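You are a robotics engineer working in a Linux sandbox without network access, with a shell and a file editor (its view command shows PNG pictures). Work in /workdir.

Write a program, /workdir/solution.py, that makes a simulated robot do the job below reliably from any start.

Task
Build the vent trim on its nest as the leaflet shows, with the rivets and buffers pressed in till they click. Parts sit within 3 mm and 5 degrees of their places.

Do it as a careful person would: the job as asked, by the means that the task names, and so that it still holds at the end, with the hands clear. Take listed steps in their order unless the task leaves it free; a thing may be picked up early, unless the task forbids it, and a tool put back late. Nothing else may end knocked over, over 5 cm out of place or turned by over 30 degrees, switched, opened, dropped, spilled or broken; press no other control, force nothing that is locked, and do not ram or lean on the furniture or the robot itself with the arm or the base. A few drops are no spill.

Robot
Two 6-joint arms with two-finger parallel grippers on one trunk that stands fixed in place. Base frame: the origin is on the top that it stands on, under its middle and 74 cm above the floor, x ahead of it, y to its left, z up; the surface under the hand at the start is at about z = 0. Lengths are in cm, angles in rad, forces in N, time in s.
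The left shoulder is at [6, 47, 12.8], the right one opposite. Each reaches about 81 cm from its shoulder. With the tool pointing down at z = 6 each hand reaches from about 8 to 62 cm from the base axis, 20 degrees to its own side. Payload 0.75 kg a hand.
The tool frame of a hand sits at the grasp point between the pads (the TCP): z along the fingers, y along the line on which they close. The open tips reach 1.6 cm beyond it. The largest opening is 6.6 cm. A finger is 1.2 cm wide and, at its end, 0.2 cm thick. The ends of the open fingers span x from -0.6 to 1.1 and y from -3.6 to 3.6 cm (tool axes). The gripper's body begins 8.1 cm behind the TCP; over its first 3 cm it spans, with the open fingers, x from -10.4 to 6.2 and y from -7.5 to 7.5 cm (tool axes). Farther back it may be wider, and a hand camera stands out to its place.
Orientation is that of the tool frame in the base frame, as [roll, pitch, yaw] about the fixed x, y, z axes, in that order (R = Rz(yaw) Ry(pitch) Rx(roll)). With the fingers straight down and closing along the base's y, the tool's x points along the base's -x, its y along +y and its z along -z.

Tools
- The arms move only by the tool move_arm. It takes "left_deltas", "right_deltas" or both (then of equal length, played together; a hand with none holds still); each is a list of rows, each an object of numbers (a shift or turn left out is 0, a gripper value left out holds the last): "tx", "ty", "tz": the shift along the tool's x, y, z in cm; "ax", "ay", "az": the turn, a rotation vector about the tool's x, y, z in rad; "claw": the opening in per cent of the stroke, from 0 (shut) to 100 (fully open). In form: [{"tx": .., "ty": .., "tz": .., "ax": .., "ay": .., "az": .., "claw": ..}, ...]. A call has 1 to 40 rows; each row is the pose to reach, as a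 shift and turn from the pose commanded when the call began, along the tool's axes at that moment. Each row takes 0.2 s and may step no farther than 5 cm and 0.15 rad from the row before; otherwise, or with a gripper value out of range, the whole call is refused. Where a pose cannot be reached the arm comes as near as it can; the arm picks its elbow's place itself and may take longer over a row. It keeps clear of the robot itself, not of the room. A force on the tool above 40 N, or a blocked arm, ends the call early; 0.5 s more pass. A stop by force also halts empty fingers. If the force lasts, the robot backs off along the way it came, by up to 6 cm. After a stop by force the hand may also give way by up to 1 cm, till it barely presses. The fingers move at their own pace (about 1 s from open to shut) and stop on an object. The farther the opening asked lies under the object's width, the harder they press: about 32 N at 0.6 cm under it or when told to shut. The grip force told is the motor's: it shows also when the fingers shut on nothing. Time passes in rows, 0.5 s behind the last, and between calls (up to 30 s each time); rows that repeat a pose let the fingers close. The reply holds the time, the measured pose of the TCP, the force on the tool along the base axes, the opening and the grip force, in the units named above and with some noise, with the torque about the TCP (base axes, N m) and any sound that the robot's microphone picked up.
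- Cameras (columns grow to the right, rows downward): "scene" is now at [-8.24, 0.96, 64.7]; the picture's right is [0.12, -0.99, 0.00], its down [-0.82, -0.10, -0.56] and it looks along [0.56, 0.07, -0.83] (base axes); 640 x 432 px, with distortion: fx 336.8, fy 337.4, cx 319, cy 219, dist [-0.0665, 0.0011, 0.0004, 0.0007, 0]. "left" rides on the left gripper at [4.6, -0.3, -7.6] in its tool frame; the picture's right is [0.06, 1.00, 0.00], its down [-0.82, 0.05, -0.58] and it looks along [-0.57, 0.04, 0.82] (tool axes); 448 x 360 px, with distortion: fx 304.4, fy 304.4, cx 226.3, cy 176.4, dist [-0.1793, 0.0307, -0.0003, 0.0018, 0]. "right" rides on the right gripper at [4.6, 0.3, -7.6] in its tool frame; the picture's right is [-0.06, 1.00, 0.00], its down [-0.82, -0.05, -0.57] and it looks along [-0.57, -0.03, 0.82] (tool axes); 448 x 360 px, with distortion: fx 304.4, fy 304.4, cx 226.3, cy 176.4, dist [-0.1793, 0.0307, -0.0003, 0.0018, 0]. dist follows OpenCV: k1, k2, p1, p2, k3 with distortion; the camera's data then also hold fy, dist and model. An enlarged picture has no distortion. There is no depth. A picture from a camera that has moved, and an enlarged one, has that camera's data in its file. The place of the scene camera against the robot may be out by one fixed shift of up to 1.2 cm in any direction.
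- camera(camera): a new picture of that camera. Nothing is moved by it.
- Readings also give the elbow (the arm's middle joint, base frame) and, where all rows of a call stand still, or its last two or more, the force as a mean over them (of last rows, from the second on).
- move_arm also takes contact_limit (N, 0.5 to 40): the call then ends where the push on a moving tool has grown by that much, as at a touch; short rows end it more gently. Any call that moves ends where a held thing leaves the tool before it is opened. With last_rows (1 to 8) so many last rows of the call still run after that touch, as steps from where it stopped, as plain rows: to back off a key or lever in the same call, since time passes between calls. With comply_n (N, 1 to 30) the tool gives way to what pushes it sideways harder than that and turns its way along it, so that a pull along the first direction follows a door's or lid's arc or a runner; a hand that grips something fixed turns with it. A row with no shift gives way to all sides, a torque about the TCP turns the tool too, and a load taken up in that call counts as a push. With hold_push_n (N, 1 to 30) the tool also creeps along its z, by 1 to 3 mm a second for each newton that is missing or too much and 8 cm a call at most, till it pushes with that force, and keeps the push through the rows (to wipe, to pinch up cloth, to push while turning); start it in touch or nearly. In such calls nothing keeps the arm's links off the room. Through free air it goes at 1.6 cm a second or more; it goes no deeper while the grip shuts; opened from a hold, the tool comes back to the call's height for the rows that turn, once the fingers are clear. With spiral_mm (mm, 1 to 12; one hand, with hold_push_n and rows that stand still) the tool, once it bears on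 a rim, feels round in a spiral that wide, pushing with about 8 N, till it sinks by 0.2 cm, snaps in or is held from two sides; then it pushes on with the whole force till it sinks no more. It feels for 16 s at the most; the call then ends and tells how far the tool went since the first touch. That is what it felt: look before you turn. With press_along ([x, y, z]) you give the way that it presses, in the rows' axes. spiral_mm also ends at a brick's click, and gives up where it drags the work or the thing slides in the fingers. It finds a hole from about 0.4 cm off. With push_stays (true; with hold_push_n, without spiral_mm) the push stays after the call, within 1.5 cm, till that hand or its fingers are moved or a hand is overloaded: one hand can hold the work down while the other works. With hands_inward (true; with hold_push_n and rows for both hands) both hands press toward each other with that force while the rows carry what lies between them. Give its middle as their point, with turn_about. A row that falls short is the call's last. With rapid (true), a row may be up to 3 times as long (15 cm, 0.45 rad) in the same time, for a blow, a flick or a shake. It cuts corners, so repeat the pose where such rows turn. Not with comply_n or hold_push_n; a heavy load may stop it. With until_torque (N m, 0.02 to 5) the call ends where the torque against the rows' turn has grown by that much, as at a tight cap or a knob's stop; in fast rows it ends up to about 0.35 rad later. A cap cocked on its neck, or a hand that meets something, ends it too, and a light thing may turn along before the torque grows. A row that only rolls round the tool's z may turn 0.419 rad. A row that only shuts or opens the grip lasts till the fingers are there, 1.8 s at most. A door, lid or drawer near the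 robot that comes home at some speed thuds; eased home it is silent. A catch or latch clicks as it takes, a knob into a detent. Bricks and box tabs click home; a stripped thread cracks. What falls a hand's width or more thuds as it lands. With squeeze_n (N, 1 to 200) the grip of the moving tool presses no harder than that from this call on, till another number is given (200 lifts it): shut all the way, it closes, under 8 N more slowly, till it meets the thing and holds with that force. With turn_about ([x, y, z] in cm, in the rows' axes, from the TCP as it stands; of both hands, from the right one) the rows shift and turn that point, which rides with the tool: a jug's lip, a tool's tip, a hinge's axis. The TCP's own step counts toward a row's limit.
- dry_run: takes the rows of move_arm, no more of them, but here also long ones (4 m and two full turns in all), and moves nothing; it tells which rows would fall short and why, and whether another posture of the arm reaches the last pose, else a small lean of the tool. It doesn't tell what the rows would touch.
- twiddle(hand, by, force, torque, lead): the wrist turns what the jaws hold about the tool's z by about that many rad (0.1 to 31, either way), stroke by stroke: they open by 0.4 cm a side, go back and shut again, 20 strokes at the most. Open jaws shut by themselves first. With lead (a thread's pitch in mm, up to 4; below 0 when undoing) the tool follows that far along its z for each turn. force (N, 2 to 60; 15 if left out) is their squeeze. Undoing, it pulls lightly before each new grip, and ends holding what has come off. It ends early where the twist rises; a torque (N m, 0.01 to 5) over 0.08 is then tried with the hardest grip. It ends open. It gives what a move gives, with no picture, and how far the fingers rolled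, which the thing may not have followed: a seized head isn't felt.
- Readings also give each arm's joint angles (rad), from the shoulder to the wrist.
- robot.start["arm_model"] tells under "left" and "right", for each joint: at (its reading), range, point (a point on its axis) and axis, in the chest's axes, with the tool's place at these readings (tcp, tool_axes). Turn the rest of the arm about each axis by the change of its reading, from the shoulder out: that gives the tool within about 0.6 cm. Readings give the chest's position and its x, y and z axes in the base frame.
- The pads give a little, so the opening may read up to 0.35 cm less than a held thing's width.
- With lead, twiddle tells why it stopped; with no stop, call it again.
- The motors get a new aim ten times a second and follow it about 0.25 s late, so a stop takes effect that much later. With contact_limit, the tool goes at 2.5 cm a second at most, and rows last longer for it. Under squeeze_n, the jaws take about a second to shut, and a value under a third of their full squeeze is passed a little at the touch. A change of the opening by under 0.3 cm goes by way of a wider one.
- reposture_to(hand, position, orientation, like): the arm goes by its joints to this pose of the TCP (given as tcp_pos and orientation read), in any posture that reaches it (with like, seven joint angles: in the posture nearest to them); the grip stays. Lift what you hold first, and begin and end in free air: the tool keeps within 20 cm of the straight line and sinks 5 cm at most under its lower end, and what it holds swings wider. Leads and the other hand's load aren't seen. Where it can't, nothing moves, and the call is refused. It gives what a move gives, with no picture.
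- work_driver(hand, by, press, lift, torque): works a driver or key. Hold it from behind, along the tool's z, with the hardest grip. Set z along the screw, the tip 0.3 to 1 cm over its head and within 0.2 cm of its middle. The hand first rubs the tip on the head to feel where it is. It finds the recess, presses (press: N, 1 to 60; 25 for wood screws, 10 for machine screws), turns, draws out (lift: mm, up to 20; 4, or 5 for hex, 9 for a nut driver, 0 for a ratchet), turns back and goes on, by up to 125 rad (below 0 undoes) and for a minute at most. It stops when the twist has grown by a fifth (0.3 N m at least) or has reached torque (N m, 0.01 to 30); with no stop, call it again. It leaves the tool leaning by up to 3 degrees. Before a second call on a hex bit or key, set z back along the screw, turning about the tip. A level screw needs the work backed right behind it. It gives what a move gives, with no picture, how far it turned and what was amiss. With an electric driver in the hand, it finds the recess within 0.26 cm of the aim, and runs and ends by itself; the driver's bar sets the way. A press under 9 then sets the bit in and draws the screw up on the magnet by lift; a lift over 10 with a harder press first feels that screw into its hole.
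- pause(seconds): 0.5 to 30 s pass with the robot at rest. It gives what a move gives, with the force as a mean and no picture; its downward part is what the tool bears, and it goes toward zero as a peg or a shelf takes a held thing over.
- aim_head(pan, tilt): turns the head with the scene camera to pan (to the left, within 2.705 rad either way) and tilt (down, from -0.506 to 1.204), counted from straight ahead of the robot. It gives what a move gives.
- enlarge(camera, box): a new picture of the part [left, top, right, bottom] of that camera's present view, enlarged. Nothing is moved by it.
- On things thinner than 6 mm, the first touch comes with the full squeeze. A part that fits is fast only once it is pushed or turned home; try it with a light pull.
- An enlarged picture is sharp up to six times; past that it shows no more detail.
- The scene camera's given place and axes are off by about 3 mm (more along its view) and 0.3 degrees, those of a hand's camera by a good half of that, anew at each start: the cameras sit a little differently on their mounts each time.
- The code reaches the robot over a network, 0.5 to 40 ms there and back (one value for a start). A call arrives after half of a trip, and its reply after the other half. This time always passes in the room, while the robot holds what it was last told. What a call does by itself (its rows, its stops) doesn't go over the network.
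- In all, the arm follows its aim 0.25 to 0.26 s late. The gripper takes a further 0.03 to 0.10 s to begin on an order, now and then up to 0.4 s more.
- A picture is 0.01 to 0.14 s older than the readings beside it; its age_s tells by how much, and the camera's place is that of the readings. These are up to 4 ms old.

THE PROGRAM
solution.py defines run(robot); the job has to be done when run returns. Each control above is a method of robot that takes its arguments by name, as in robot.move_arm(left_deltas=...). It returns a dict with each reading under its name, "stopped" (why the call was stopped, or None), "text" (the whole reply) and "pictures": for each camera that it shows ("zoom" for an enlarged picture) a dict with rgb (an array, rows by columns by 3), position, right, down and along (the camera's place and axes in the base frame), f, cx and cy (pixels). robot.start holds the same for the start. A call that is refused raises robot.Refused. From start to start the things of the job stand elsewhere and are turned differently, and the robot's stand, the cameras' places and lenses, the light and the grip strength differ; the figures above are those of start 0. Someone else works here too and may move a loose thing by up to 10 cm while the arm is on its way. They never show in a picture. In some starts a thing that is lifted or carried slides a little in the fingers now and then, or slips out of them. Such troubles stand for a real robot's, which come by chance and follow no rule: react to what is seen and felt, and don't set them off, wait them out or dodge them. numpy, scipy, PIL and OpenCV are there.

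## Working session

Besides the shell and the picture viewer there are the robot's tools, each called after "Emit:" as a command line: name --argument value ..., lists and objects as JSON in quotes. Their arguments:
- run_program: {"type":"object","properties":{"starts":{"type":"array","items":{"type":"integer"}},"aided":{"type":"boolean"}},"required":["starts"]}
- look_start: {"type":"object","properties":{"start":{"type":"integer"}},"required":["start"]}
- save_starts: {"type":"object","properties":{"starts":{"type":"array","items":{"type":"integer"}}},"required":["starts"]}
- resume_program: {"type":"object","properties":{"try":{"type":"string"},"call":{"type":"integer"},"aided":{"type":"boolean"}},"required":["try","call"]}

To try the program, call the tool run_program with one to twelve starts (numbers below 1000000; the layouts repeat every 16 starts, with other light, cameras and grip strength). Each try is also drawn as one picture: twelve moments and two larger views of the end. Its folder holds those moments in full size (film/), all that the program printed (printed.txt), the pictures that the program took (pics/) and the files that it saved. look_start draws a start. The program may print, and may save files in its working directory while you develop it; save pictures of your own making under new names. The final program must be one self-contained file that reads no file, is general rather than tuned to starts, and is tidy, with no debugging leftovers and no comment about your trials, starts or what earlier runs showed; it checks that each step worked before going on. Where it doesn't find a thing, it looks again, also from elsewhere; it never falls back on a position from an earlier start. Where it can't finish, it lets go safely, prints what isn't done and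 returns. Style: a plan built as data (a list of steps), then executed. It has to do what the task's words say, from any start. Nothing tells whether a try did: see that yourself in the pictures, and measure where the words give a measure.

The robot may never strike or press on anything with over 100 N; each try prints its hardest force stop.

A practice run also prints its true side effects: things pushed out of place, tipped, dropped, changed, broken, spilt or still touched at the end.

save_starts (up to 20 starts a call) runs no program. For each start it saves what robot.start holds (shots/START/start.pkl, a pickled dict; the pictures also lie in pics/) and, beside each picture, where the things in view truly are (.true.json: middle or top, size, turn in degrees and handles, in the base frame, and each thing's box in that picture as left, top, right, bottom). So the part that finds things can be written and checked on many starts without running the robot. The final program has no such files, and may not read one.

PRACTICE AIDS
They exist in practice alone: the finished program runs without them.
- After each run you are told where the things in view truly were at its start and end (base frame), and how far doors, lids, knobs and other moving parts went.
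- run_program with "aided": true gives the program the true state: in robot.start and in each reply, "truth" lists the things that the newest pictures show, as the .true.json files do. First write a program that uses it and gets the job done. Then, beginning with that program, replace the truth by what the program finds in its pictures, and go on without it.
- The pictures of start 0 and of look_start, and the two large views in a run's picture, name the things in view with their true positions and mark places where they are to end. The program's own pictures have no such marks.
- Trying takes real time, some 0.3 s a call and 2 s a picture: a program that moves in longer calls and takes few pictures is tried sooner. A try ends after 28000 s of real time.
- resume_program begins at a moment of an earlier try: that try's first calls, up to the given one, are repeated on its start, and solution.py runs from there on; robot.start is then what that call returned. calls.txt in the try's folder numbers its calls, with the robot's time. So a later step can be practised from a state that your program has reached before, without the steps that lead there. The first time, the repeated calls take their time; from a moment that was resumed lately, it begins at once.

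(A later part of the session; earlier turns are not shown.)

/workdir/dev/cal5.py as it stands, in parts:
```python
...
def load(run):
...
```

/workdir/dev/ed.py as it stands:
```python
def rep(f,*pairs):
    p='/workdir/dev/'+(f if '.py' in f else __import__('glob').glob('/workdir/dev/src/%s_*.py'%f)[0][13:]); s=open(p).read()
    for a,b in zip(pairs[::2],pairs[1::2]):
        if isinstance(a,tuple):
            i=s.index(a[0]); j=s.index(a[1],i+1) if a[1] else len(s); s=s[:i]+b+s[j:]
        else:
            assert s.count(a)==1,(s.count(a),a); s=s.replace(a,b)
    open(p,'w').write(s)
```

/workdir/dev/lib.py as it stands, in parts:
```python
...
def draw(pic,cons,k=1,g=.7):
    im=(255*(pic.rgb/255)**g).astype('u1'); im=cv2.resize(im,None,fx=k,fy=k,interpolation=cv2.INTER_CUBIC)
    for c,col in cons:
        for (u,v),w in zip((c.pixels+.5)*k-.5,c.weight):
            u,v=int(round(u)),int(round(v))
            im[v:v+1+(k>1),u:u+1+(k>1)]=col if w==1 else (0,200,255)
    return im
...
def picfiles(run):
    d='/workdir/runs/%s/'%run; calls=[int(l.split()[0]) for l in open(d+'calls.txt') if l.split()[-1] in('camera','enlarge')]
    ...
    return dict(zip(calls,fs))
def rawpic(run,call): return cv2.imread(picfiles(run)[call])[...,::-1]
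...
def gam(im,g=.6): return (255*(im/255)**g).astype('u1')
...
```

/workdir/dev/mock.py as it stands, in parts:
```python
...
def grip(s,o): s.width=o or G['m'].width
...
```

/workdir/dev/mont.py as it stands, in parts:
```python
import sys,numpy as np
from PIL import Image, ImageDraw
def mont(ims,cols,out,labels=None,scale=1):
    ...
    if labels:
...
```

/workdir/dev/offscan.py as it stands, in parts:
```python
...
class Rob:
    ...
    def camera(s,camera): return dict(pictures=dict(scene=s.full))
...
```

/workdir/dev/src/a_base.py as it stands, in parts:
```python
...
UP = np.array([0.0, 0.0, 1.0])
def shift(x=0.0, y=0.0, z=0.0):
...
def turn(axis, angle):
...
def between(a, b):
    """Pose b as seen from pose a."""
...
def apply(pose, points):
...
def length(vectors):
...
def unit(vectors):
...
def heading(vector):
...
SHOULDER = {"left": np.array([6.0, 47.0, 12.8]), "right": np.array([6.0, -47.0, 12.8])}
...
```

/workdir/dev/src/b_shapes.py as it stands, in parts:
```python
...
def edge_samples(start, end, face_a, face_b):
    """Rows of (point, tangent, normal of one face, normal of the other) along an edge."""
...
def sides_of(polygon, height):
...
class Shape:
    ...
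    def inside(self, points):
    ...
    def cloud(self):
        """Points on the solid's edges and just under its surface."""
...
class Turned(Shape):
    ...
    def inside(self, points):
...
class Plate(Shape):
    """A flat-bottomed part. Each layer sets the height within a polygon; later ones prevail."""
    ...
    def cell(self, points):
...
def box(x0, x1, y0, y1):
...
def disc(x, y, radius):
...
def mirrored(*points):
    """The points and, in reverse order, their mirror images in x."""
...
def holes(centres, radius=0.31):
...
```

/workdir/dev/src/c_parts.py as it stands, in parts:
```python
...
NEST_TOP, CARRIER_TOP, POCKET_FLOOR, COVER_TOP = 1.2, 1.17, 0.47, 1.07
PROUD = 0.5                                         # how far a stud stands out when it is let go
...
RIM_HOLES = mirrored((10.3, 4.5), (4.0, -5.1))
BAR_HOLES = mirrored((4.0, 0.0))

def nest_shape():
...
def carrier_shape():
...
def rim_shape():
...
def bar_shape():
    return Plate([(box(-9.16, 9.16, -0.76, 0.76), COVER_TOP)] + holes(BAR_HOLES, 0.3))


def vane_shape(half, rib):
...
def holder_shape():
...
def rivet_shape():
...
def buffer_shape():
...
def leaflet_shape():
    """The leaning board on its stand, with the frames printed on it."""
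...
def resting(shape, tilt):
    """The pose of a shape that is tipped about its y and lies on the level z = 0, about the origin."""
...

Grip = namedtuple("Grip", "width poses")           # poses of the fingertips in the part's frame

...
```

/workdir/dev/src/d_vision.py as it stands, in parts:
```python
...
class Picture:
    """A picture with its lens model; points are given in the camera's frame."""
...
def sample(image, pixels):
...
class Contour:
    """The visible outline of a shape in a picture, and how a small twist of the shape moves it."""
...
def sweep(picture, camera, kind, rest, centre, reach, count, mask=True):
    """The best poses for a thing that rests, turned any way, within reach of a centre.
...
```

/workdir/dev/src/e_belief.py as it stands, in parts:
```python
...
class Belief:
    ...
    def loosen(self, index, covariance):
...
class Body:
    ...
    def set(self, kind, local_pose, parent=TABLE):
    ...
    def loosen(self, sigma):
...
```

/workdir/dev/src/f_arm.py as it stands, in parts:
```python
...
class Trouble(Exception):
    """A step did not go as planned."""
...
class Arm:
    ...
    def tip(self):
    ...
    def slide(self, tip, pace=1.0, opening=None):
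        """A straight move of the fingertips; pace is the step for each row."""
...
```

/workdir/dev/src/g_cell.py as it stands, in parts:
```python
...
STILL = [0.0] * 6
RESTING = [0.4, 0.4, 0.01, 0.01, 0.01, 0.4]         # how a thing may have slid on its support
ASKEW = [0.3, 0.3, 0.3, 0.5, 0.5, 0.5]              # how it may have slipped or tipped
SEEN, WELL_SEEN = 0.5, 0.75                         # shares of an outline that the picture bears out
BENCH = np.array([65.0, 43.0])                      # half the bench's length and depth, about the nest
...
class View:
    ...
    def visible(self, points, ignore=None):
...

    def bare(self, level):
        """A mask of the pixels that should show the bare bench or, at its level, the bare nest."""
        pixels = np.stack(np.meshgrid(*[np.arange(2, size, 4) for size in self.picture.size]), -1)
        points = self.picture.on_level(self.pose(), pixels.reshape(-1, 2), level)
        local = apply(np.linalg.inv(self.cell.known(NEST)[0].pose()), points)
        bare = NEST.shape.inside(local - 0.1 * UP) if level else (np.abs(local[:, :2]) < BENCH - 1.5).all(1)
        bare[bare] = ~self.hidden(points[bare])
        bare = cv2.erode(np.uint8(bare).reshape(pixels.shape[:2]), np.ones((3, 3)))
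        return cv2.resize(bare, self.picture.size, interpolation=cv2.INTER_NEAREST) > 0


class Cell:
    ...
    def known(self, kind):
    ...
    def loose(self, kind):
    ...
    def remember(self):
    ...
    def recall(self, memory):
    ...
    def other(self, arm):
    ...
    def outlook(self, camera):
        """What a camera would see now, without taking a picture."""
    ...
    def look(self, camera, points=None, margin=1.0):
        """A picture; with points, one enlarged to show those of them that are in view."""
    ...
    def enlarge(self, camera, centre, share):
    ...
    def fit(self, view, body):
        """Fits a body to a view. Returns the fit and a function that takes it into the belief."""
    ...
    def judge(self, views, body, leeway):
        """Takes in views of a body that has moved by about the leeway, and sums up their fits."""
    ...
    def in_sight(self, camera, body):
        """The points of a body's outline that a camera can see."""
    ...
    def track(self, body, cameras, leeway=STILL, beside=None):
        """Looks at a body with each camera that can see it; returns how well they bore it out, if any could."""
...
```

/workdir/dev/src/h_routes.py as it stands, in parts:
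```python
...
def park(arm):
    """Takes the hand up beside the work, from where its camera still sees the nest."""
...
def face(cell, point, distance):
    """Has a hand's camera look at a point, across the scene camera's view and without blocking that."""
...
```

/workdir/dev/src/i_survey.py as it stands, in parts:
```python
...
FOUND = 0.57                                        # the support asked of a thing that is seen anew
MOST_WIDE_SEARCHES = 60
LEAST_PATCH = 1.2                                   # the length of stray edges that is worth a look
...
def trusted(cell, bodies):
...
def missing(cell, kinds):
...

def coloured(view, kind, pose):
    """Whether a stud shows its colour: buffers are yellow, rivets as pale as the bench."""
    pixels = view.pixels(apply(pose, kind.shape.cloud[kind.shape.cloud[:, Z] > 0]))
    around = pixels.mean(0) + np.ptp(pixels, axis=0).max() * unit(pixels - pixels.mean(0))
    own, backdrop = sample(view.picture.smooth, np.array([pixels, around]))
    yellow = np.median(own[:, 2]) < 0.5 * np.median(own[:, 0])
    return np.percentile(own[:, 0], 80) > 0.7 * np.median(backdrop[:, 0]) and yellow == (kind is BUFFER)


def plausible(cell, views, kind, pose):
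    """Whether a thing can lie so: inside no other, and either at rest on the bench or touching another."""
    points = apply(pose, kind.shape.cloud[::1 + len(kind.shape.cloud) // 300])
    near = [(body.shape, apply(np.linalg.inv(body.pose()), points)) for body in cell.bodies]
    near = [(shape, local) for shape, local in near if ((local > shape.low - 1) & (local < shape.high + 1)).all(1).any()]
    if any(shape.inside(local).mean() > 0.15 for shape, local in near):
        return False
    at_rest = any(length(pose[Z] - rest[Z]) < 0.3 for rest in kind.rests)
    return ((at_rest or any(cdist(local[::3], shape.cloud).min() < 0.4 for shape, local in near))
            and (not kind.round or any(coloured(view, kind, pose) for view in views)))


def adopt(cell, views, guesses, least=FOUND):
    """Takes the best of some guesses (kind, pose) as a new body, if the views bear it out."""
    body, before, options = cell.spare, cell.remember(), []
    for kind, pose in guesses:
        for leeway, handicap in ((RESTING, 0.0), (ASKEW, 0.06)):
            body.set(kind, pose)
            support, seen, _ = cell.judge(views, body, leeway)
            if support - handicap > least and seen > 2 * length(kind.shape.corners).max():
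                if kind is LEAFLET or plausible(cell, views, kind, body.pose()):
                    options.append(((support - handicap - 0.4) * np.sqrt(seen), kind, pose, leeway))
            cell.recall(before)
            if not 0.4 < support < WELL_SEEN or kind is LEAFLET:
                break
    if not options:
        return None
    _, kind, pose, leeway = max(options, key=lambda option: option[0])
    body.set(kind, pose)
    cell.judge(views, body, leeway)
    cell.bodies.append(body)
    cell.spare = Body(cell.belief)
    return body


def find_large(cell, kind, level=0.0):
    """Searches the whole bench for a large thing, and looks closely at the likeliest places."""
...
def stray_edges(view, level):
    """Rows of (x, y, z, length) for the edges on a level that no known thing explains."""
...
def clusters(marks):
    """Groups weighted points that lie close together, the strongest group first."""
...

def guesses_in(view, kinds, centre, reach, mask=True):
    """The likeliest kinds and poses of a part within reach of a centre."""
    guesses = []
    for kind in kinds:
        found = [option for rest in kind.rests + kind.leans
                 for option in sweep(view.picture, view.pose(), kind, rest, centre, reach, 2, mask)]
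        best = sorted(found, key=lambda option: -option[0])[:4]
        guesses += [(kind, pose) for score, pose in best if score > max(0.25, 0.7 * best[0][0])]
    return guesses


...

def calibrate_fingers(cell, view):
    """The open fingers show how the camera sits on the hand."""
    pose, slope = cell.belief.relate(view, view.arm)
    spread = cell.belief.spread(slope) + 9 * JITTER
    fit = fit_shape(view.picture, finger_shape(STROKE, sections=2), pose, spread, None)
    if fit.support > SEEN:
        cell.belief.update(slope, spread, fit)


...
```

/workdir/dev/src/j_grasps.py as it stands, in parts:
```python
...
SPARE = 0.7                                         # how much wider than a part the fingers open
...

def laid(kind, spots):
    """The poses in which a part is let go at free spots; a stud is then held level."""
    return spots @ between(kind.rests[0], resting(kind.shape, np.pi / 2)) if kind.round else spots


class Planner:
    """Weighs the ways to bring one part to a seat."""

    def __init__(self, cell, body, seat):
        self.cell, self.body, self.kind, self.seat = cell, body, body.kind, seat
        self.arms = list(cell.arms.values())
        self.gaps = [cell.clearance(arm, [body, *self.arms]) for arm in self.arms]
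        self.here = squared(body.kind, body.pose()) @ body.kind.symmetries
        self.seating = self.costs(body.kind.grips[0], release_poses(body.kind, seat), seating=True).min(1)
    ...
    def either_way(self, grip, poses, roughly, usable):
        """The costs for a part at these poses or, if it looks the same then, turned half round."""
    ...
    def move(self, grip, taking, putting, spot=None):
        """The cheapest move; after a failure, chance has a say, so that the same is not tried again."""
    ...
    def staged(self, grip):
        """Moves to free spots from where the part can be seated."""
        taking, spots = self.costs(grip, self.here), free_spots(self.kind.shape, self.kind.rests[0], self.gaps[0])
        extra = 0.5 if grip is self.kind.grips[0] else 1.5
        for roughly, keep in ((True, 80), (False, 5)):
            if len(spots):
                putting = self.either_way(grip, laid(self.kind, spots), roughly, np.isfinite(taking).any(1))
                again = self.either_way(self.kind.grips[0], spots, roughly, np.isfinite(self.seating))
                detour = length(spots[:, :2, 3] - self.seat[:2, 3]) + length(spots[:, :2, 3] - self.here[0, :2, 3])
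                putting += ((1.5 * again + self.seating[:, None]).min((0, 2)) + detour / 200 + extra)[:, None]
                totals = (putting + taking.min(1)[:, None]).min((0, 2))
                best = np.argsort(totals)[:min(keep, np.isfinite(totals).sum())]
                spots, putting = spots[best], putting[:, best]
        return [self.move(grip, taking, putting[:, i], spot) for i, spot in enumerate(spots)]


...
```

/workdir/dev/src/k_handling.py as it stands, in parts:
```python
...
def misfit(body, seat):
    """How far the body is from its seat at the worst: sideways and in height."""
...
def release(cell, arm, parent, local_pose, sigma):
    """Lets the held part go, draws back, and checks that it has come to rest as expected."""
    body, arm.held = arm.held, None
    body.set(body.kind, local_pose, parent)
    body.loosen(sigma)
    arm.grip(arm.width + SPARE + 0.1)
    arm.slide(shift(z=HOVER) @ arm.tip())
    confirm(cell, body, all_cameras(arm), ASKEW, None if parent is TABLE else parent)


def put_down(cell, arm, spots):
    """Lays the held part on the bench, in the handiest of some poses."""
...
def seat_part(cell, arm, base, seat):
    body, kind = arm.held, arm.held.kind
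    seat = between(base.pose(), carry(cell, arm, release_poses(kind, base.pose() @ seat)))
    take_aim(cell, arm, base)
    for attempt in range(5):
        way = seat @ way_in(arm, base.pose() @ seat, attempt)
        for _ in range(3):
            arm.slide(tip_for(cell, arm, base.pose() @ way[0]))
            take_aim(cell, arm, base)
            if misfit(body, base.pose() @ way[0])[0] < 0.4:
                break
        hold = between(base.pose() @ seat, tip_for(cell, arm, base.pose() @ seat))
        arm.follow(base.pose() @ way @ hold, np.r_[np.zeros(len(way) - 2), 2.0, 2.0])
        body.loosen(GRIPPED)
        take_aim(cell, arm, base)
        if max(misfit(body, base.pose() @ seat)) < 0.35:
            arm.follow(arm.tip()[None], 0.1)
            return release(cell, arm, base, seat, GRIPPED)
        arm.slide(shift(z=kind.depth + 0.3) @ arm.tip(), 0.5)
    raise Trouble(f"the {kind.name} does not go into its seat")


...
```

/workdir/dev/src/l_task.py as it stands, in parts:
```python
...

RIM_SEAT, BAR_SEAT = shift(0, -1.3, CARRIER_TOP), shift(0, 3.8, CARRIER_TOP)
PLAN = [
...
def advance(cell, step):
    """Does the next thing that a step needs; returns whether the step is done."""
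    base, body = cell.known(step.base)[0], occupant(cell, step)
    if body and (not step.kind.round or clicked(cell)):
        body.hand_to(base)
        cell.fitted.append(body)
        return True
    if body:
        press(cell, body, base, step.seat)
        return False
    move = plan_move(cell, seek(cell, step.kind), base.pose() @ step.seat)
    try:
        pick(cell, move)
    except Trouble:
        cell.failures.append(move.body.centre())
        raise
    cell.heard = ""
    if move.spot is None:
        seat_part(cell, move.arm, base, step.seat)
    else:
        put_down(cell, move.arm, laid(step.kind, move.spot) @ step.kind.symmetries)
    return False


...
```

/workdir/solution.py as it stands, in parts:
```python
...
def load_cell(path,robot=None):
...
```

View /tmp/a.png

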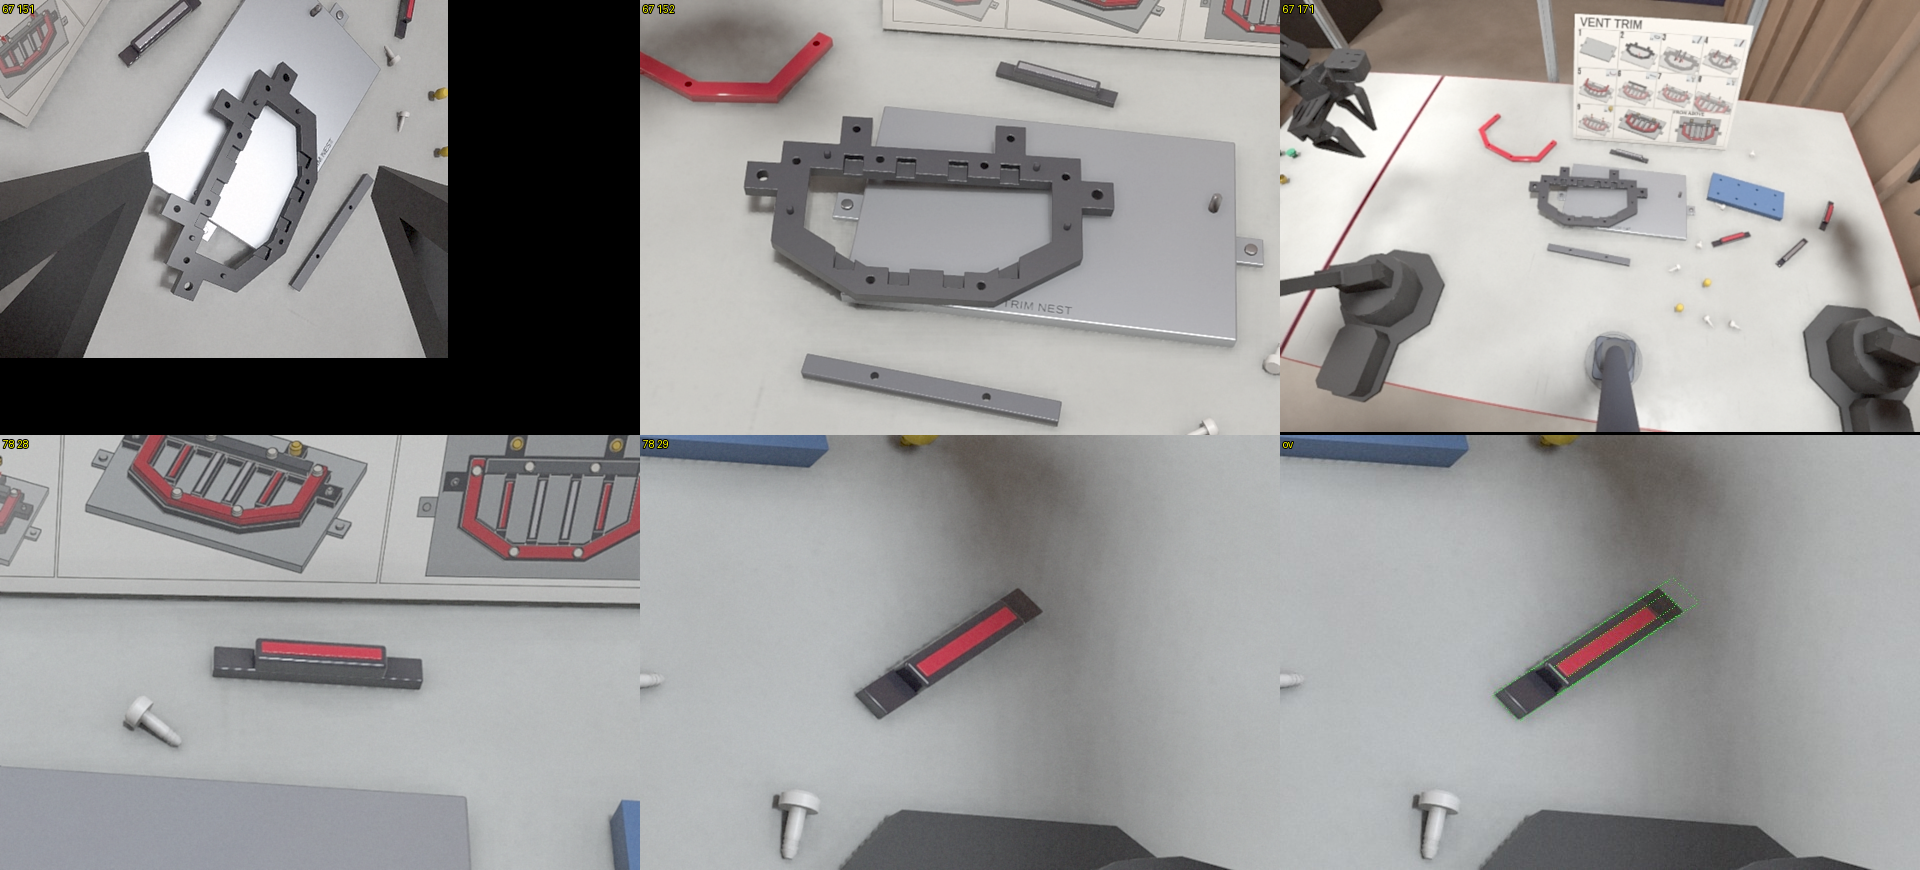

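```bash
cd /workdir/dev; export OMP_NUM_THREADS=1 OPENBLAS_NUM_THREADS=1; cat > t.py <<'E'
from lib import *
ims=[];L=[]
for name in ('short vane','long vane','closing bar','red rim','trim carrier'):
  for i in range(16):
    TR=json.load(open('/workdir/shots/%d/pics/000_scene.true.json'%i))['things']; im=cv2.imread('/workdir/shots/%d/pics/000_scene.png'%i)[...,::-1]
    t=[t for t in TR if t['name']==name]
    if not t: ims.append(np.zeros((100,100,3),'u1')); L.append(''); continue
    l,u,r,b=t[0]['box']; ims.append(cv2.resize(gam(im[max(u-3,0):b+3,max(l-3,0):r+3]),(100,100))); L.append(str(i))
mont(ims,16,'/tmp/a.png',L,1)
E
python3 t.py; cat src/b_shapes.py
```

```text
# ------------------------------------------------------------------ shapes

EDGE_STEP = 0.07


def edge_samples(start, end, face_a, face_b):
    """Rows of (point, tangent, normal of one face, normal of the other) along an edge."""
    start, end = np.array(start, float), np.array(end, float)
    count = max(1, round(length(end - start) / EDGE_STEP))
    rows = np.tile([start, unit(end - start), face_a, face_b], (count, 1, 1))
    rows[:, 0] += (end - start) * ((np.arange(count) + 0.5) / count)[:, None]
    return rows


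def sides_of(polygon, height):
    corners = np.c_[np.array(polygon), np.full(len(polygon), height)]
    return zip(corners, np.roll(corners, -1, 0))


class Shape:
    """A solid, known by its edges and by a test for points inside it."""
    softness = 1.0                                  # how far its edges stray in a picture, against sharp ones

    def __init__(self, edges):
        self.edges = np.concatenate(edges)
        self.low, self.high = self.edges[:, 0].min(0), self.edges[:, 0].max(0)
        self.corners = np.array(list(product(*zip(self.low, self.high))))

    def inside(self, points):
        raise NotImplementedError

    @cached_property
    def cloud(self):
        """Points on the solid's edges and just under its surface."""
        axes = [np.linspace(low + 0.04, high - 0.04, int((high - low) / 0.25) + 2)
                for low, high in zip(self.low, self.high)]
        points = np.stack(np.meshgrid(*axes), -1)
        solid = self.inside(points)
        return np.r_[points[solid & ~ndimage.binary_erosion(solid)], self.edges[::5, 0]]

    @cached_property
    def sparse_cloud(self):
        return self.cloud[np.unique(np.rint(self.cloud / 1.5), axis=0, return_index=True)[1]]

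    def hides(self, points, eye):
        """Which of the points lie behind the solid, seen from the eye."""
        ray = eye - points + 1e-9
        limits = (np.array([self.low, self.high])[:, None] - points) / ray
        enter, leave = limits.min(0).max(1).clip(0, 1), limits.max(0).min(1).clip(0, 1)
        hidden = leave > enter
        steps = np.linspace(enter[hidden], leave[hidden], 24)[..., None]
        hidden[hidden] = self.inside(points[hidden] + steps * ray[hidden]).any(0)
        return hidden

    def outline(self, eye):
        """Points, tangents, outward normals and weights of the edges turned to the eye."""
        point, tangent, face_a, face_b = np.swapaxes(self.edges, 0, 1)
        ray = eye - point
        sees_a, sees_b = (ray * face_a).sum(1) > 0, (ray * face_b).sum(1) > 0
        flatness = (face_a * face_b).sum(1)
        rim = sees_a != sees_b
        weight = rim + (sees_a & sees_b) * np.select([flatness > 0.9999, flatness < 0.6], [1, 0.3])
        outward = unit(np.cross(ray, tangent))
        outward *= np.sign((outward * (face_a + face_b)).sum(1))[:, None]
        outward = np.where(rim[:, None], outward, unit(face_a + face_b))
        return [column[weight > 0] for column in (point, tangent, outward, weight)]


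class Turned(Shape):
    """A body of revolution about z; the profile lists (z, radius) from the bottom up."""
    softness = 1.4

    def __init__(self, profile):
        self.profile = np.array(profile, float)
        corners = np.array([(radius, 0, z) for z, radius in profile], float)
        faces = [-UP, *unit(np.cross([0, 1, 0], np.diff(corners, axis=0))), UP]
        sides = 48
        half = turn(Z, np.pi / sides)[:3, :3]
        edges = []
        for i, corner in enumerate(corners):
            count = round(2 * np.pi * corner[X] / EDGE_STEP)
            edges.append(self.around(np.array([[corner, (0, 1, 0), faces[i], faces[i + 1]]]), count))
            if i and corner[Z] > corners[i - 1, Z]:
                flank = edge_samples(corners[i - 1], corner, half @ faces[i], half.T @ faces[i])
                edges.append(self.around(flank, sides))
        super().__init__(edges)

    @staticmethod
    def around(rows, count):
        return np.concatenate([rows @ turn(Z, 2 * np.pi * i / count)[:3, :3] for i in range(count)])

    def inside(self, points):
        return length(points[..., :2]) < np.interp(points[..., Z], *self.profile.T, left=0, right=0)


class Plate(Shape):
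    """A flat-bottomed part. Each layer sets the height within a polygon; later ones prevail."""
    CELL = 0.025

    def __init__(self, layers, pins=(), shiny=False):
        corners = np.concatenate([polygon for polygon, _ in layers])
        self.origin, self.shiny = corners.min(0) - 0.5, shiny
        self.heights = np.zeros(self.cell(corners.max(0) + 0.5)[::-1], np.float32)
        for polygon, height in layers:
            cv2.fillPoly(self.heights, [self.cell(np.array(polygon))], height)
        edges = []
        for polygon, _ in layers:
            for start, end in sides_of(polygon, 0.0):
                edges += self.wall_edges(start, end) + self.wall_edges(end, start)
        for (x, y), pin in pins:
            edges.append(pin.edges + np.outer([1, 0, 0, 0], [x, y, 0]))
            cv2.fillPoly(self.heights, [self.cell(disc(x, y, pin.high[X] / 2))], pin.high[Z])
        super().__init__(edges)

    def wall_edges(self, start, end):
        normal = unit(np.cross(end - start, UP))
        top = edge_samples(start, end, normal, UP)
        inner, outer = (self.height(top[:, 0] + side * normal) for side in (-0.05, 0.05))
        foot = edge_samples(start, end, normal, -UP)[(inner > 0) & (outer == 0)]
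        top[:, 0, Z] = inner
        return [top[inner > outer], foot]

    def outline(self, eye):
        """The sides of a shiny plate mirror the bench, so its top edges show better than its foot."""
        point, tangent, outward, weight = super().outline(eye)
        return point, tangent, outward, np.where(point[:, Z] > 0, 1, 0.3) if self.shiny else weight

    def cell(self, points):
        return np.rint((points[..., :2] - self.origin) / self.CELL).astype(np.int32)

    def height(self, points):
        cells = self.cell(points).clip(0, np.array(self.heights.shape[::-1]) - 1)
        return self.heights[cells[..., Y], cells[..., X]]

    def inside(self, points):
        return (points[..., Z] > 0) & (points[..., Z] < self.height(points))


class Blocks(Shape):
    """Convex solids, each given by its corners, with lines (start, end, normal) drawn on them."""

    def __init__(self, *blocks, lines=(), softness=1.0):
        self.softness = softness
        hulls = [ConvexHull(corners) for corners in blocks]
        self.planes = [np.unique(hull.equations.round(5), axis=0) for hull in hulls]
        edges = [edge_samples(start, end, normal, normal) for start, end, normal in lines]
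        for hull in hulls:
            normals = hull.equations[:, :3]
            for i, neighbours in enumerate(hull.neighbors):
                for j in neighbours[neighbours > i]:
                    if normals[i] @ normals[j] < 0.99:
                        ends = hull.points[np.intersect1d(hull.simplices[i], hull.simplices[j])]
                        rows = edge_samples(*ends, normals[i], normals[j])
                        edges.append(rows[~self.inside(rows[:, 0] + 0.003 * (normals[i] + normals[j]))])
        super().__init__(edges)

    def inside(self, points):
        columns = points.reshape(-1, 3).T
        within = [(planes[:, :3] @ columns < -planes[:, 3:]).all(0) for planes in self.planes]
        return np.any(within, 0).reshape(points.shape[:-1])


def box(x0, x1, y0, y1):
    return np.array([(x0, y0), (x1, y0), (x1, y1), (x0, y1)], float)


def rounded_block(half_x, half_y, low, high, radius):
    core = np.array([half_x, half_y, (high - low) / 2]) - radius
    corner = core + radius * unit(np.array(list(product((0, 1), repeat=3))[1:]))
    return np.concatenate([corner * signs for signs in product((-1, 1), repeat=3)]) + UP * (low + high) / 2


def disc(x, y, radius):
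    angles = np.arange(32) * np.pi / 16
    return np.c_[x + radius * np.cos(angles), y + radius * np.sin(angles)]


def mirrored(*points):
    """The points and, in reverse order, their mirror images in x."""
    return np.array([*points, *[(-x, y) for x, y in points[::-1]]], float)


def holes(centres, radius=0.31):
    return [(disc(x, y, radius), 0.0) for x, y in centres]
```

View /tmp/a.png

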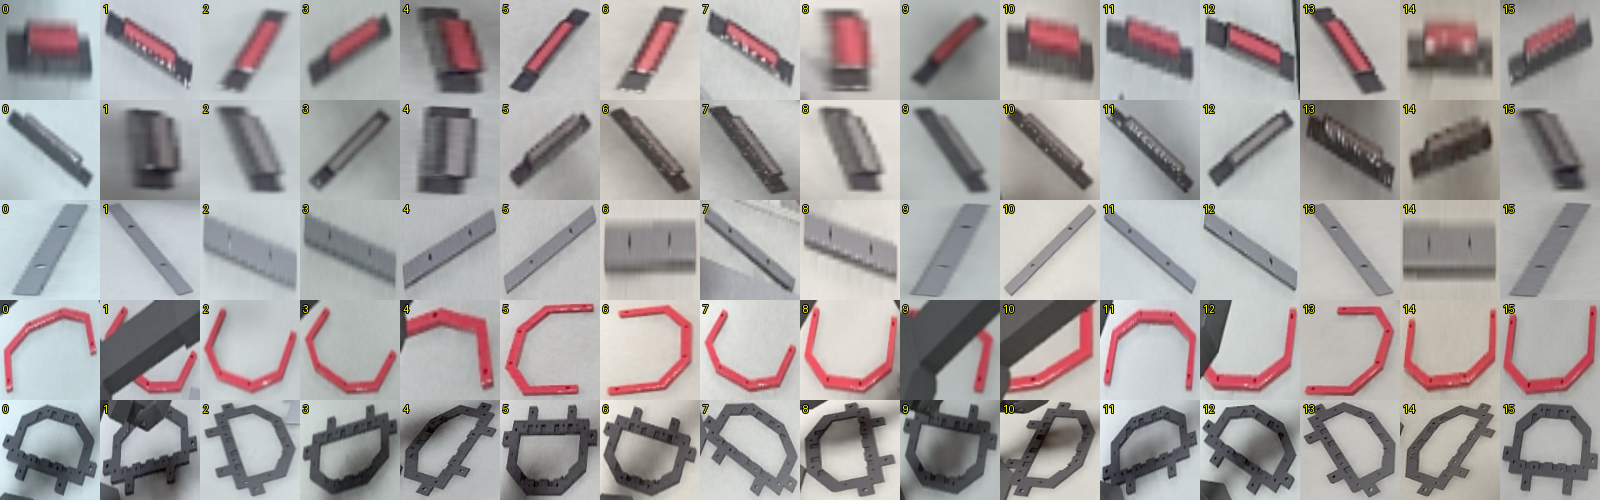

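```bash
cd /workdir/dev; cp -r src src_021; export OMP_NUM_THREADS=1 OPENBLAS_NUM_THREADS=1; cat > t.py <<'E'
from ed import rep
rep('c','BAR_HOLES = mirrored((4.0, 0.0))','BAR_HOLES = [(0.0, 4.0), (0.0, -4.0)]',
'    return Plate([(box(-9.16, 9.16, -0.76, 0.76), COVER_TOP)] + holes(BAR_HOLES, 0.3))',
'''    return Plate([(box(-0.76, 0.76, -9.16, 9.16), COVER_TOP)] + holes(BAR_HOLES, 0.3),
                 sockets=[disc(0, y, 0.3) for y in (-8, 8)])''',
('Grip = namedtuple',None),'''# Poses of the fingertips in the part's frame, and the pose in which the part is then laid on the bench.
Grip = namedtuple("Grip", "width poses laid")


class Kind:
    """A sort of thing. It is seated with its first grip; depth is how far it then goes in."""
    round = False

    def __init__(self, name, shape, count=1, symmetry=1, holds=(), width=0.0, depth=0.0, tint=None):
        self.name, self.shape, self.count, self.depth, self.tint = name, shape, count, depth, tint
        self.symmetries = turn(Z, np.arange(symmetry) * 2 * np.pi / symmetry)
        self.rests = self.usual = self.tipped(0)    # how it can lie on the bench, and how it is mostly found
        self.unusual = []                           # how else it may lie after a fall
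        poses = [shift(x, y, z + 0.5 * abs(np.sin(lean))) @ turn(Z, yaw + flip) @ turn(Y, np.pi + lean)
                 for x, y, z, yaw in holds for flip in (0, np.pi) for lean in np.radians(np.arange(-45, 36, 5))]
        self.grips = [Grip(width, np.array(poses), self.rests[0])]

    def tipped(self, *degrees):
        return [resting(self.shape, tilt) for tilt in np.radians(degrees)]


class Rod(Kind):
    """A vane or the bar. From its side or back it is laid down on an edge, so that it rolls a quarter turn."""

    def __init__(self, name, shape, count, height, width, depth, tint):
        top = shape.high[Z]
        super().__init__(name, shape, count, 2, [(0, 0, height, np.pi / 2)], width, depth, tint)
        self.rests, self.unusual = self.tipped(0, 90, -90, 180), self.tipped(90, 180)
        self.swatch = np.linspace((0, -2, top), (0, 2, top), 20)
        for roll, across in ((90, top), (180, width)):
            rolled = shift(z=top / 2) @ turn(Y, -np.radians(roll)) @ shift(z=-top / 2)
            self.grips.append(Grip(across, rolled @ self.grips[0].poses, shift(z=0.5) @ self.tipped(roll - 52)[0]))


class Stud(Kind):
    """A rivet or buffer. It is held round its head or, just to move it, by its stem, its ends or its brim."""
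    round = True

    def __init__(self, name, shape, count, rests, leans, head, tint):
        low, high = shape.low[Z], shape.high[Z]
        super().__init__(name, shape, count, 24, depth=-low - PROUD, tint=tint)
        self.rests, self.usual = self.tipped(*rests), self.tipped(*rests, *leans)
        self.unusual = self.tipped(*{0, 45, 125} - {*rests, *leans})
        self.swatch = shape.cloud[shape.cloud[:, Z] > 0]
        fan = turn(Y, np.radians(np.arange(0, 360, 4))) @ shift(z=0.25)
        endwise, level = turn(Y, np.pi / 2) @ turn(Z, [-np.pi / 2, np.pi / 2]), self.tipped(90)[0]
        self.grips = [Grip(2 * shape.high[X], shift(z=head) @ fan, level),
                      Grip(0.56, shift(z=-0.85) @ fan[fan[:, Z, Z] > -0.1], level),
                      Grip(high - low, shift(x=0.25, z=(low + high) / 2) @ endwise, level),
                      Grip(high, shift(x=-0.28, z=high / 2) @ endwise, level)]


NEST = Kind("nest", nest_shape())
LEAFLET = Kind("leaflet", leaflet_shape())
HOLDER = Kind("rivet holder", holder_shape())
CARRIER = Kind("carrier", carrier_shape(), holds=[(0, 3.85, 0.25, 0), (0, -6.45, 0.25, 0)], width=2.3, depth=1.8)
RIM = Kind("rim", rim_shape(), holds=[(0, -5.1, 0.25, 0)], width=1.55, depth=0.65)
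BAR = Rod("closing bar", bar_shape(), 1, height=0.25, width=1.55, depth=0.65, tint="plain")
LONG_VANE = Rod("long vane", vane_shape(5.3, 3.71), 2, height=0.4, width=1.4, depth=0.7, tint="plain")
SHORT_VANE = Rod("short vane", vane_shape(4.8, 3.01), 2, height=0.4, width=1.4, depth=0.7, tint="red")
RIVET = Stud("rivet", rivet_shape(), 6, rests=(77.4, 180), leans=(45,), head=0.28, tint="plain")
BUFFER = Stud("buffer", buffer_shape(), 2, rests=(90, 0, 180), leans=(), head=0.5, tint="yellow")
FIXTURES, FRAMES = (NEST, LEAFLET, HOLDER), (CARRIER, RIM)
RODS, STUDS = (BAR, LONG_VANE, SHORT_VANE), (BUFFER, RIVET)
''')
rep('b','def __init__(self, layers, pins=(), shiny=False):','def __init__(self, layers, pins=(), sockets=(), shiny=False):',
'''        edges = []
        for polygon, _ in layers:''','''        edges = [edge_samples(*side, -UP, -UP) for polygon in sockets for side in sides_of(polygon, 0.0)]
        for polygon, _ in layers:''')
rep('l','BAR_SEAT = shift(0, -1.3, CARRIER_TOP), shift(0, 3.8, CARRIER_TOP)','BAR_SEAT = shift(0, -1.3, CARRIER_TOP), shift(0, 3.8, CARRIER_TOP) @ turn(Z, np.pi / 2)',
'put_down(cell, move.arm, laid(step.kind, move.spot) @ step.kind.symmetries)','put_down(cell, move.arm, move.spot @ step.kind.symmetries)')
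rep('j',('def laid(kind','class Planner'),'',
'self.either_way(grip, laid(self.kind, spots), roughly','self.either_way(grip, spots @ laid, roughly',
'        extra = 0.5 if grip is self.kind.grips[0] else 1.5\n','        extra, laid = 0.5 if grip is self.kind.grips[0] else 1.5, between(self.kind.rests[0], grip.laid)\n',
'putting[:, i], spot) for','putting[:, i], spot @ laid) for')
rep('k','''    arm.grip(arm.width + SPARE + 0.1)
''','''    arm.grip(arm.width + SPARE + 0.1)
    if abs(arm.tip()[Z, Y]) > 0.5:                  # the part lies on the lower finger
        arm.slide(arm.tip() @ shift(z=-2), 0.5)
''','''        if max(misfit(body, base.pose() @ seat)) < 0.35:
''','''        sideways, height = misfit(body, base.pose() @ seat)
        if sideways < 0.35 and height < (0.35 if kind.round else 0.55 * kind.depth):
''')
rep('g','''SEEN, WELL_SEEN =''','''FALLEN = [1.0, 1.0, 1.2, 2.0, 2.0, 0.8]             # how it may lie on other things
SEEN, WELL_SEEN =''','''    def bare(self, level):''','''    def unexplained(self):
        """A mask of the pixels that lie on the outline of no known thing."""
        mask, eye = np.ones(self.picture.size[::-1], np.uint8), self.pose()[:3, 3]
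        points = np.concatenate([self.cell.in_sight(self.camera, body) for body in self.cell.bodies])
        for pixel, radius in zip(self.pixels(points), 0.18 * self.picture.focal[0] / length(points - eye)):
            cv2.circle(mask, np.rint(pixel).astype(int), round(radius), 0, -1)
        return mask > 0

    def bare(self, level):''')
rep('i',('def coloured(','def adopt('),'''def coloured(view, kind, pose):
    """Whether a part shows its tint, as far as can be seen. Studs are also about as bright as the bench."""
    points = view.visible(apply(pose, kind.swatch))
    if len(points) < 5 or not kind.round and unit(between(pose, view.pose())[:3, 3])[Z] < 0.4:
        return True
    pixels = view.pixels(points)
    around = pixels.mean(0) + np.ptp(pixels, axis=0).max() * unit(pixels - pixels.mean(0))
    own, backdrop = sample(view.picture.smooth, np.array([pixels, around]))
    red, green, blue = np.median(own, 0)
    tint = "plain" if blue > 0.5 * red else "yellow" if green > 0.5 * red else "red"
    return tint == kind.tint and (not kind.round or np.percentile(own[:, 0], 80) > 0.7 * np.median(backdrop[:, 0]))


def plausible(cell, views, kind, pose):
    """Whether a thing can lie so: inside no other, and either at rest on the bench or touching another."""
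    points = apply(pose, kind.shape.cloud[::1 + len(kind.shape.cloud) // 300])
    near = [(body.shape, apply(np.linalg.inv(body.pose()), points)) for body in cell.bodies]
    near = [(shape, local) for shape, local in near if ((local > shape.low - 1) & (local < shape.high + 1)).all(1).any()]
    if points[:, Z].min() < -0.6 or any(shape.inside(local).mean() > 0.15 for shape, local in near):
        return False
    at_rest = any(length(pose[Z, 2:] - rest[Z, 2:]) < 0.3 for rest in kind.rests)
    return ((at_rest or any(cdist(local[::3], shape.cloud).min() < 0.4 for shape, local in near))
            and (not kind.tint or any(coloured(view, kind, pose) for view in views)))


''',
('def guesses_in(','def calibrate_fingers'),'''def guesses_in(view, kinds, centre, reach, mask=True, fallen=False):
    """The likeliest kinds and poses of a part within reach of a centre."""
    guesses = []
    for kind in kinds:
        found = [option for rest in kind.usual + fallen * kind.unusual
                 for option in sweep(view.picture, view.pose(), kind, rest, centre, reach, 2, mask)]
        best = sorted(found, key=lambda option: -option[0])[:4 + 2 * fallen]
        guesses += [(kind, pose) for score, pose in best if score > max(0.25 - 0.1 * fallen, 0.7 * best[0][0])]
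    return guesses


def triangulated(cell, views, kind, pose):
    """Gives a guess from the first view the height and tilt at which it suits the others too."""
    body, before = cell.spare, cell.remember()
    for leeway in (FALLEN, ASKEW):
        body.set(kind, pose)
        body.loosen(leeway)
        for view in views:
            cell.fit(view, body)[1]()
        pose = body.pose()
        cell.recall(before)
    return kind, pose


def identify(cell, camera, kinds, patch, level, fallen):
    """Looks closely at a patch and adopts the parts that lie in it."""
    view = cell.look(camera, patch.points, 2.0)
    pixels = view.pixels(patch.points).clip(0, view.picture.size - 1).astype(int)
    for _ in range(6):
        bare = view.bare(level)
        left = patch.points[bare[pixels[:, 1], pixels[:, 0]], :2]
        if len(left) * patch.weight < LEAST_PATCH * len(patch.points) / 2:
            return
        centre, extent = np.r_[(left.min(0) + left.max(0)) / 2, level], np.ptp(left, axis=0)
        fitting = [kind for kind in kinds if length(kind.shape.high - kind.shape.low) < 2 * length(extent) + 1]
        guesses = guesses_in(view, fitting, centre, extent / 2 + 0.8, bare, fallen and kinds is RODS)
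        if not adopt(cell, [view], guesses, SEEN if kinds is STUDS else FOUND):
            return


def make_out(cell, views, kind, pose, centre, reach):
    """Adopts a part that some views show at a pose or, lying any way, within reach of a centre."""
    masks = [view.unexplained() for view in views]
    guesses = [(kind, pose)]
    for view, mask in zip(views, masks):
        guesses += guesses_in(view, [kind], centre, reach, mask)
    if not adopt(cell, views, guesses, 0.7):
        for order, mask in zip((views, views[::-1]), masks):
            guesses += [triangulated(cell, order, *guess)
                        for guess in [(kind, pose), *guesses_in(order[0], [kind], centre, reach, mask, True)]]
        adopt(cell, views, guesses)


def inspect(cell, kind, pose, reach, level):
    """Looks from two sides for a part near a pose, and tells anew how it lies."""
    radius, centre = length(kind.shape.corners).max(), np.r_[pose[:2, 3], level]
    arm = face(cell, centre + 0.8 * UP, 12 + 1.3 * (reach + radius))
    for body in cell.loose(kind):
        if length(between(pose, body.pose())[:3, 3]) < 1:
            cell.bodies.remove(body)
    ring = np.c_[disc(*centre[:2], reach + radius - 1), np.full(32, level + 0.8)]
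    views = [cell.look(camera, ring) for camera in (arm.side, "scene") if len(cell.outlook(camera).visible(ring))]
    make_out(cell, views, kind, pose, centre, reach)


def scan(cell, camera, kinds, level=0.0, fallen=False):
    """Searches all that a camera sees for missing parts. Studs and fallen parts then get a second view."""
    tiles, old = 3 if camera == "scene" else 2, list(cell.bodies)
    views = [cell.enlarge(camera, (np.array(tile) + 0.5) / tiles * cell.lenses[camera].size, 1.04 / tiles)
             for tile in product(range(tiles), repeat=2)]
    for patch in clusters(np.concatenate([stray_edges(view, level) for view in views]))[:30]:
        if missing(cell, kinds):
            identify(cell, camera, kinds, patch, level, fallen)
    for body in sorted(cell.bodies, key=lambda body: heading(body.centre() - SHOULDER["right"])):
        if (fallen or body.kind.round) and body in cell.bodies and body not in old:
            with suppress(Trouble):
                inspect(cell, body.kind, body.pose(), 2.0, level)
            if all(length(other.centre() - body.centre()) > 3 for other in cell.known(body.kind)):
                cell.failures += [body.centre()] * 2


def overview(cell, kind):
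    """Searches with the scene camera, once the arms are out of its way and what is gone is forgotten."""
    for arm in cell.arms.values():
        park(arm)
    for body in [body for kind in (HOLDER, *FRAMES, *RODS, *STUDS) for body in cell.loose(kind)]:
        if (cell.track(body, ["scene"], RESTING) or 1) < 0.4:
            cell.bodies.remove(body)
    for level in (0.0, NEST_TOP):
        if missing(cell, [kind]):
            for large in missing(cell, (HOLDER, *FRAMES)):
                find_large(cell, large, level)
            for kinds in (RODS, STUDS):
                if missing(cell, kinds):
                    scan(cell, "scene", kinds, level, fallen=True)


def comb(cell, kind, point):
    """Searches around a point with a hand's camera."""
    if kind in FRAMES:
        return inspect(cell, kind, shift(*point), 9.0, 0.0)
    scan(cell, face(cell, point, 28).side, STUDS if kind.round else RODS, fallen=True)


def searches(cell, kind, leads):
    """Ever wider searches for a kind of part, beginning at some poses where one may be."""
    nest = cell.known(NEST)[0].pose()
    for reach, pose in product((4.0, 9.0), leads):
        yield partial(inspect, cell, kind, pose, reach, NEST_TOP * (length(between(nest, pose)[:2, 3]) < 17))
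    yield partial(overview, cell, kind)
    origin = (leads + [nest])[0][:3, 3]
    bench = sorted(np.array(list(product(range(10, 71, 15), range(-60, 61, 20), [0.5]))),
                   key=lambda point: length(point - origin))
    work = sorted(nest @ shift(*mirrored((10, 4), (10, -4), (3.5, 4), (3.5, -4)).T, 2.5),
                  key=lambda pose: length(pose[:3, 3] - origin))
    combs = [partial(comb, cell, kind, point) for point in bench]
    for search in combs[:2] + [partial(inspect, cell, kind, pose, 4.5, NEST_TOP) for pose in work] + combs[2:]:
        if not cell.loose(kind) and cell.wide_searches < MOST_WIDE_SEARCHES:
            cell.wide_searches += 1
            yield search


def seek(cell, kind):
    """The loose parts of a kind, which are searched for if one was just lost or none can be trusted."""
    wanted, leads = 1, [body.pose() for body in cell.loose(kind)]
    if kind in cell.last_seen:
        wanted, leads = len(trusted(cell, cell.loose(kind))) + 1, [cell.last_seen.pop(kind)]
    for search in searches(cell, kind, leads):
        if len(trusted(cell, cell.loose(kind))) >= wanted:
            break
        with suppress(Trouble):
            search()
    if not cell.loose(kind):
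        raise Trouble(f"no {kind.name} is to be found")
    return cell.loose(kind)


''')
E
python3 t.py; cat > t.py <<'E'
from lib import *
run='021_start67'; cell=load_cell('../runs/%s/snap/148.pkl'%run)
def pic(run,c): d=json.load(open(picfiles(run)[c][:-4]+'.json')); return Picture(dict(d,rgb=rawpic(run,c)))
for b in cell.known(BAR): b.anchor=b.anchor@turn(Z,np.pi/2)
cell.arms['left'].width=6.6
views=[cell.view('left',pic(run,151)),cell.view('scene',pic(run,152))]
pose=cell.last_seen[CARRIER]; n=len(cell.bodies); t=time.time()
make_out(cell,views,CARRIER,pose,np.r_[pose[:2,3],1.2],4.0); print(time.time()-t,pose[:3,3])
for b in cell.bodies[n:]: print(b.pose(),cell.judge(views,b,STILL))
mont([draw(v.picture,[(Contour(v.picture,b.shape,between(v.pose(),b.pose())),(0,255,0)) for b in cell.bodies[n:]])//(2-v.unexplained()[...,None]).astype('u1') for v in views],2,'/tmp/a.png',['',''],1)
E
python3 t.py
```

```text
10.258487462997437 [35.496  6.745  4.968]
[[ 0.097  0.99  -0.1   34.883]
 [-0.993  0.09  -0.071  8.969]
 [-0.061  0.106  0.992  2.396]
 [ 0.     0.     0.     1.   ]] Verdict(support=np.float64(0.7378971880852783), seen=np.float64(400.6170000000001), surprise=np.float64(0.1331593329579082))
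```

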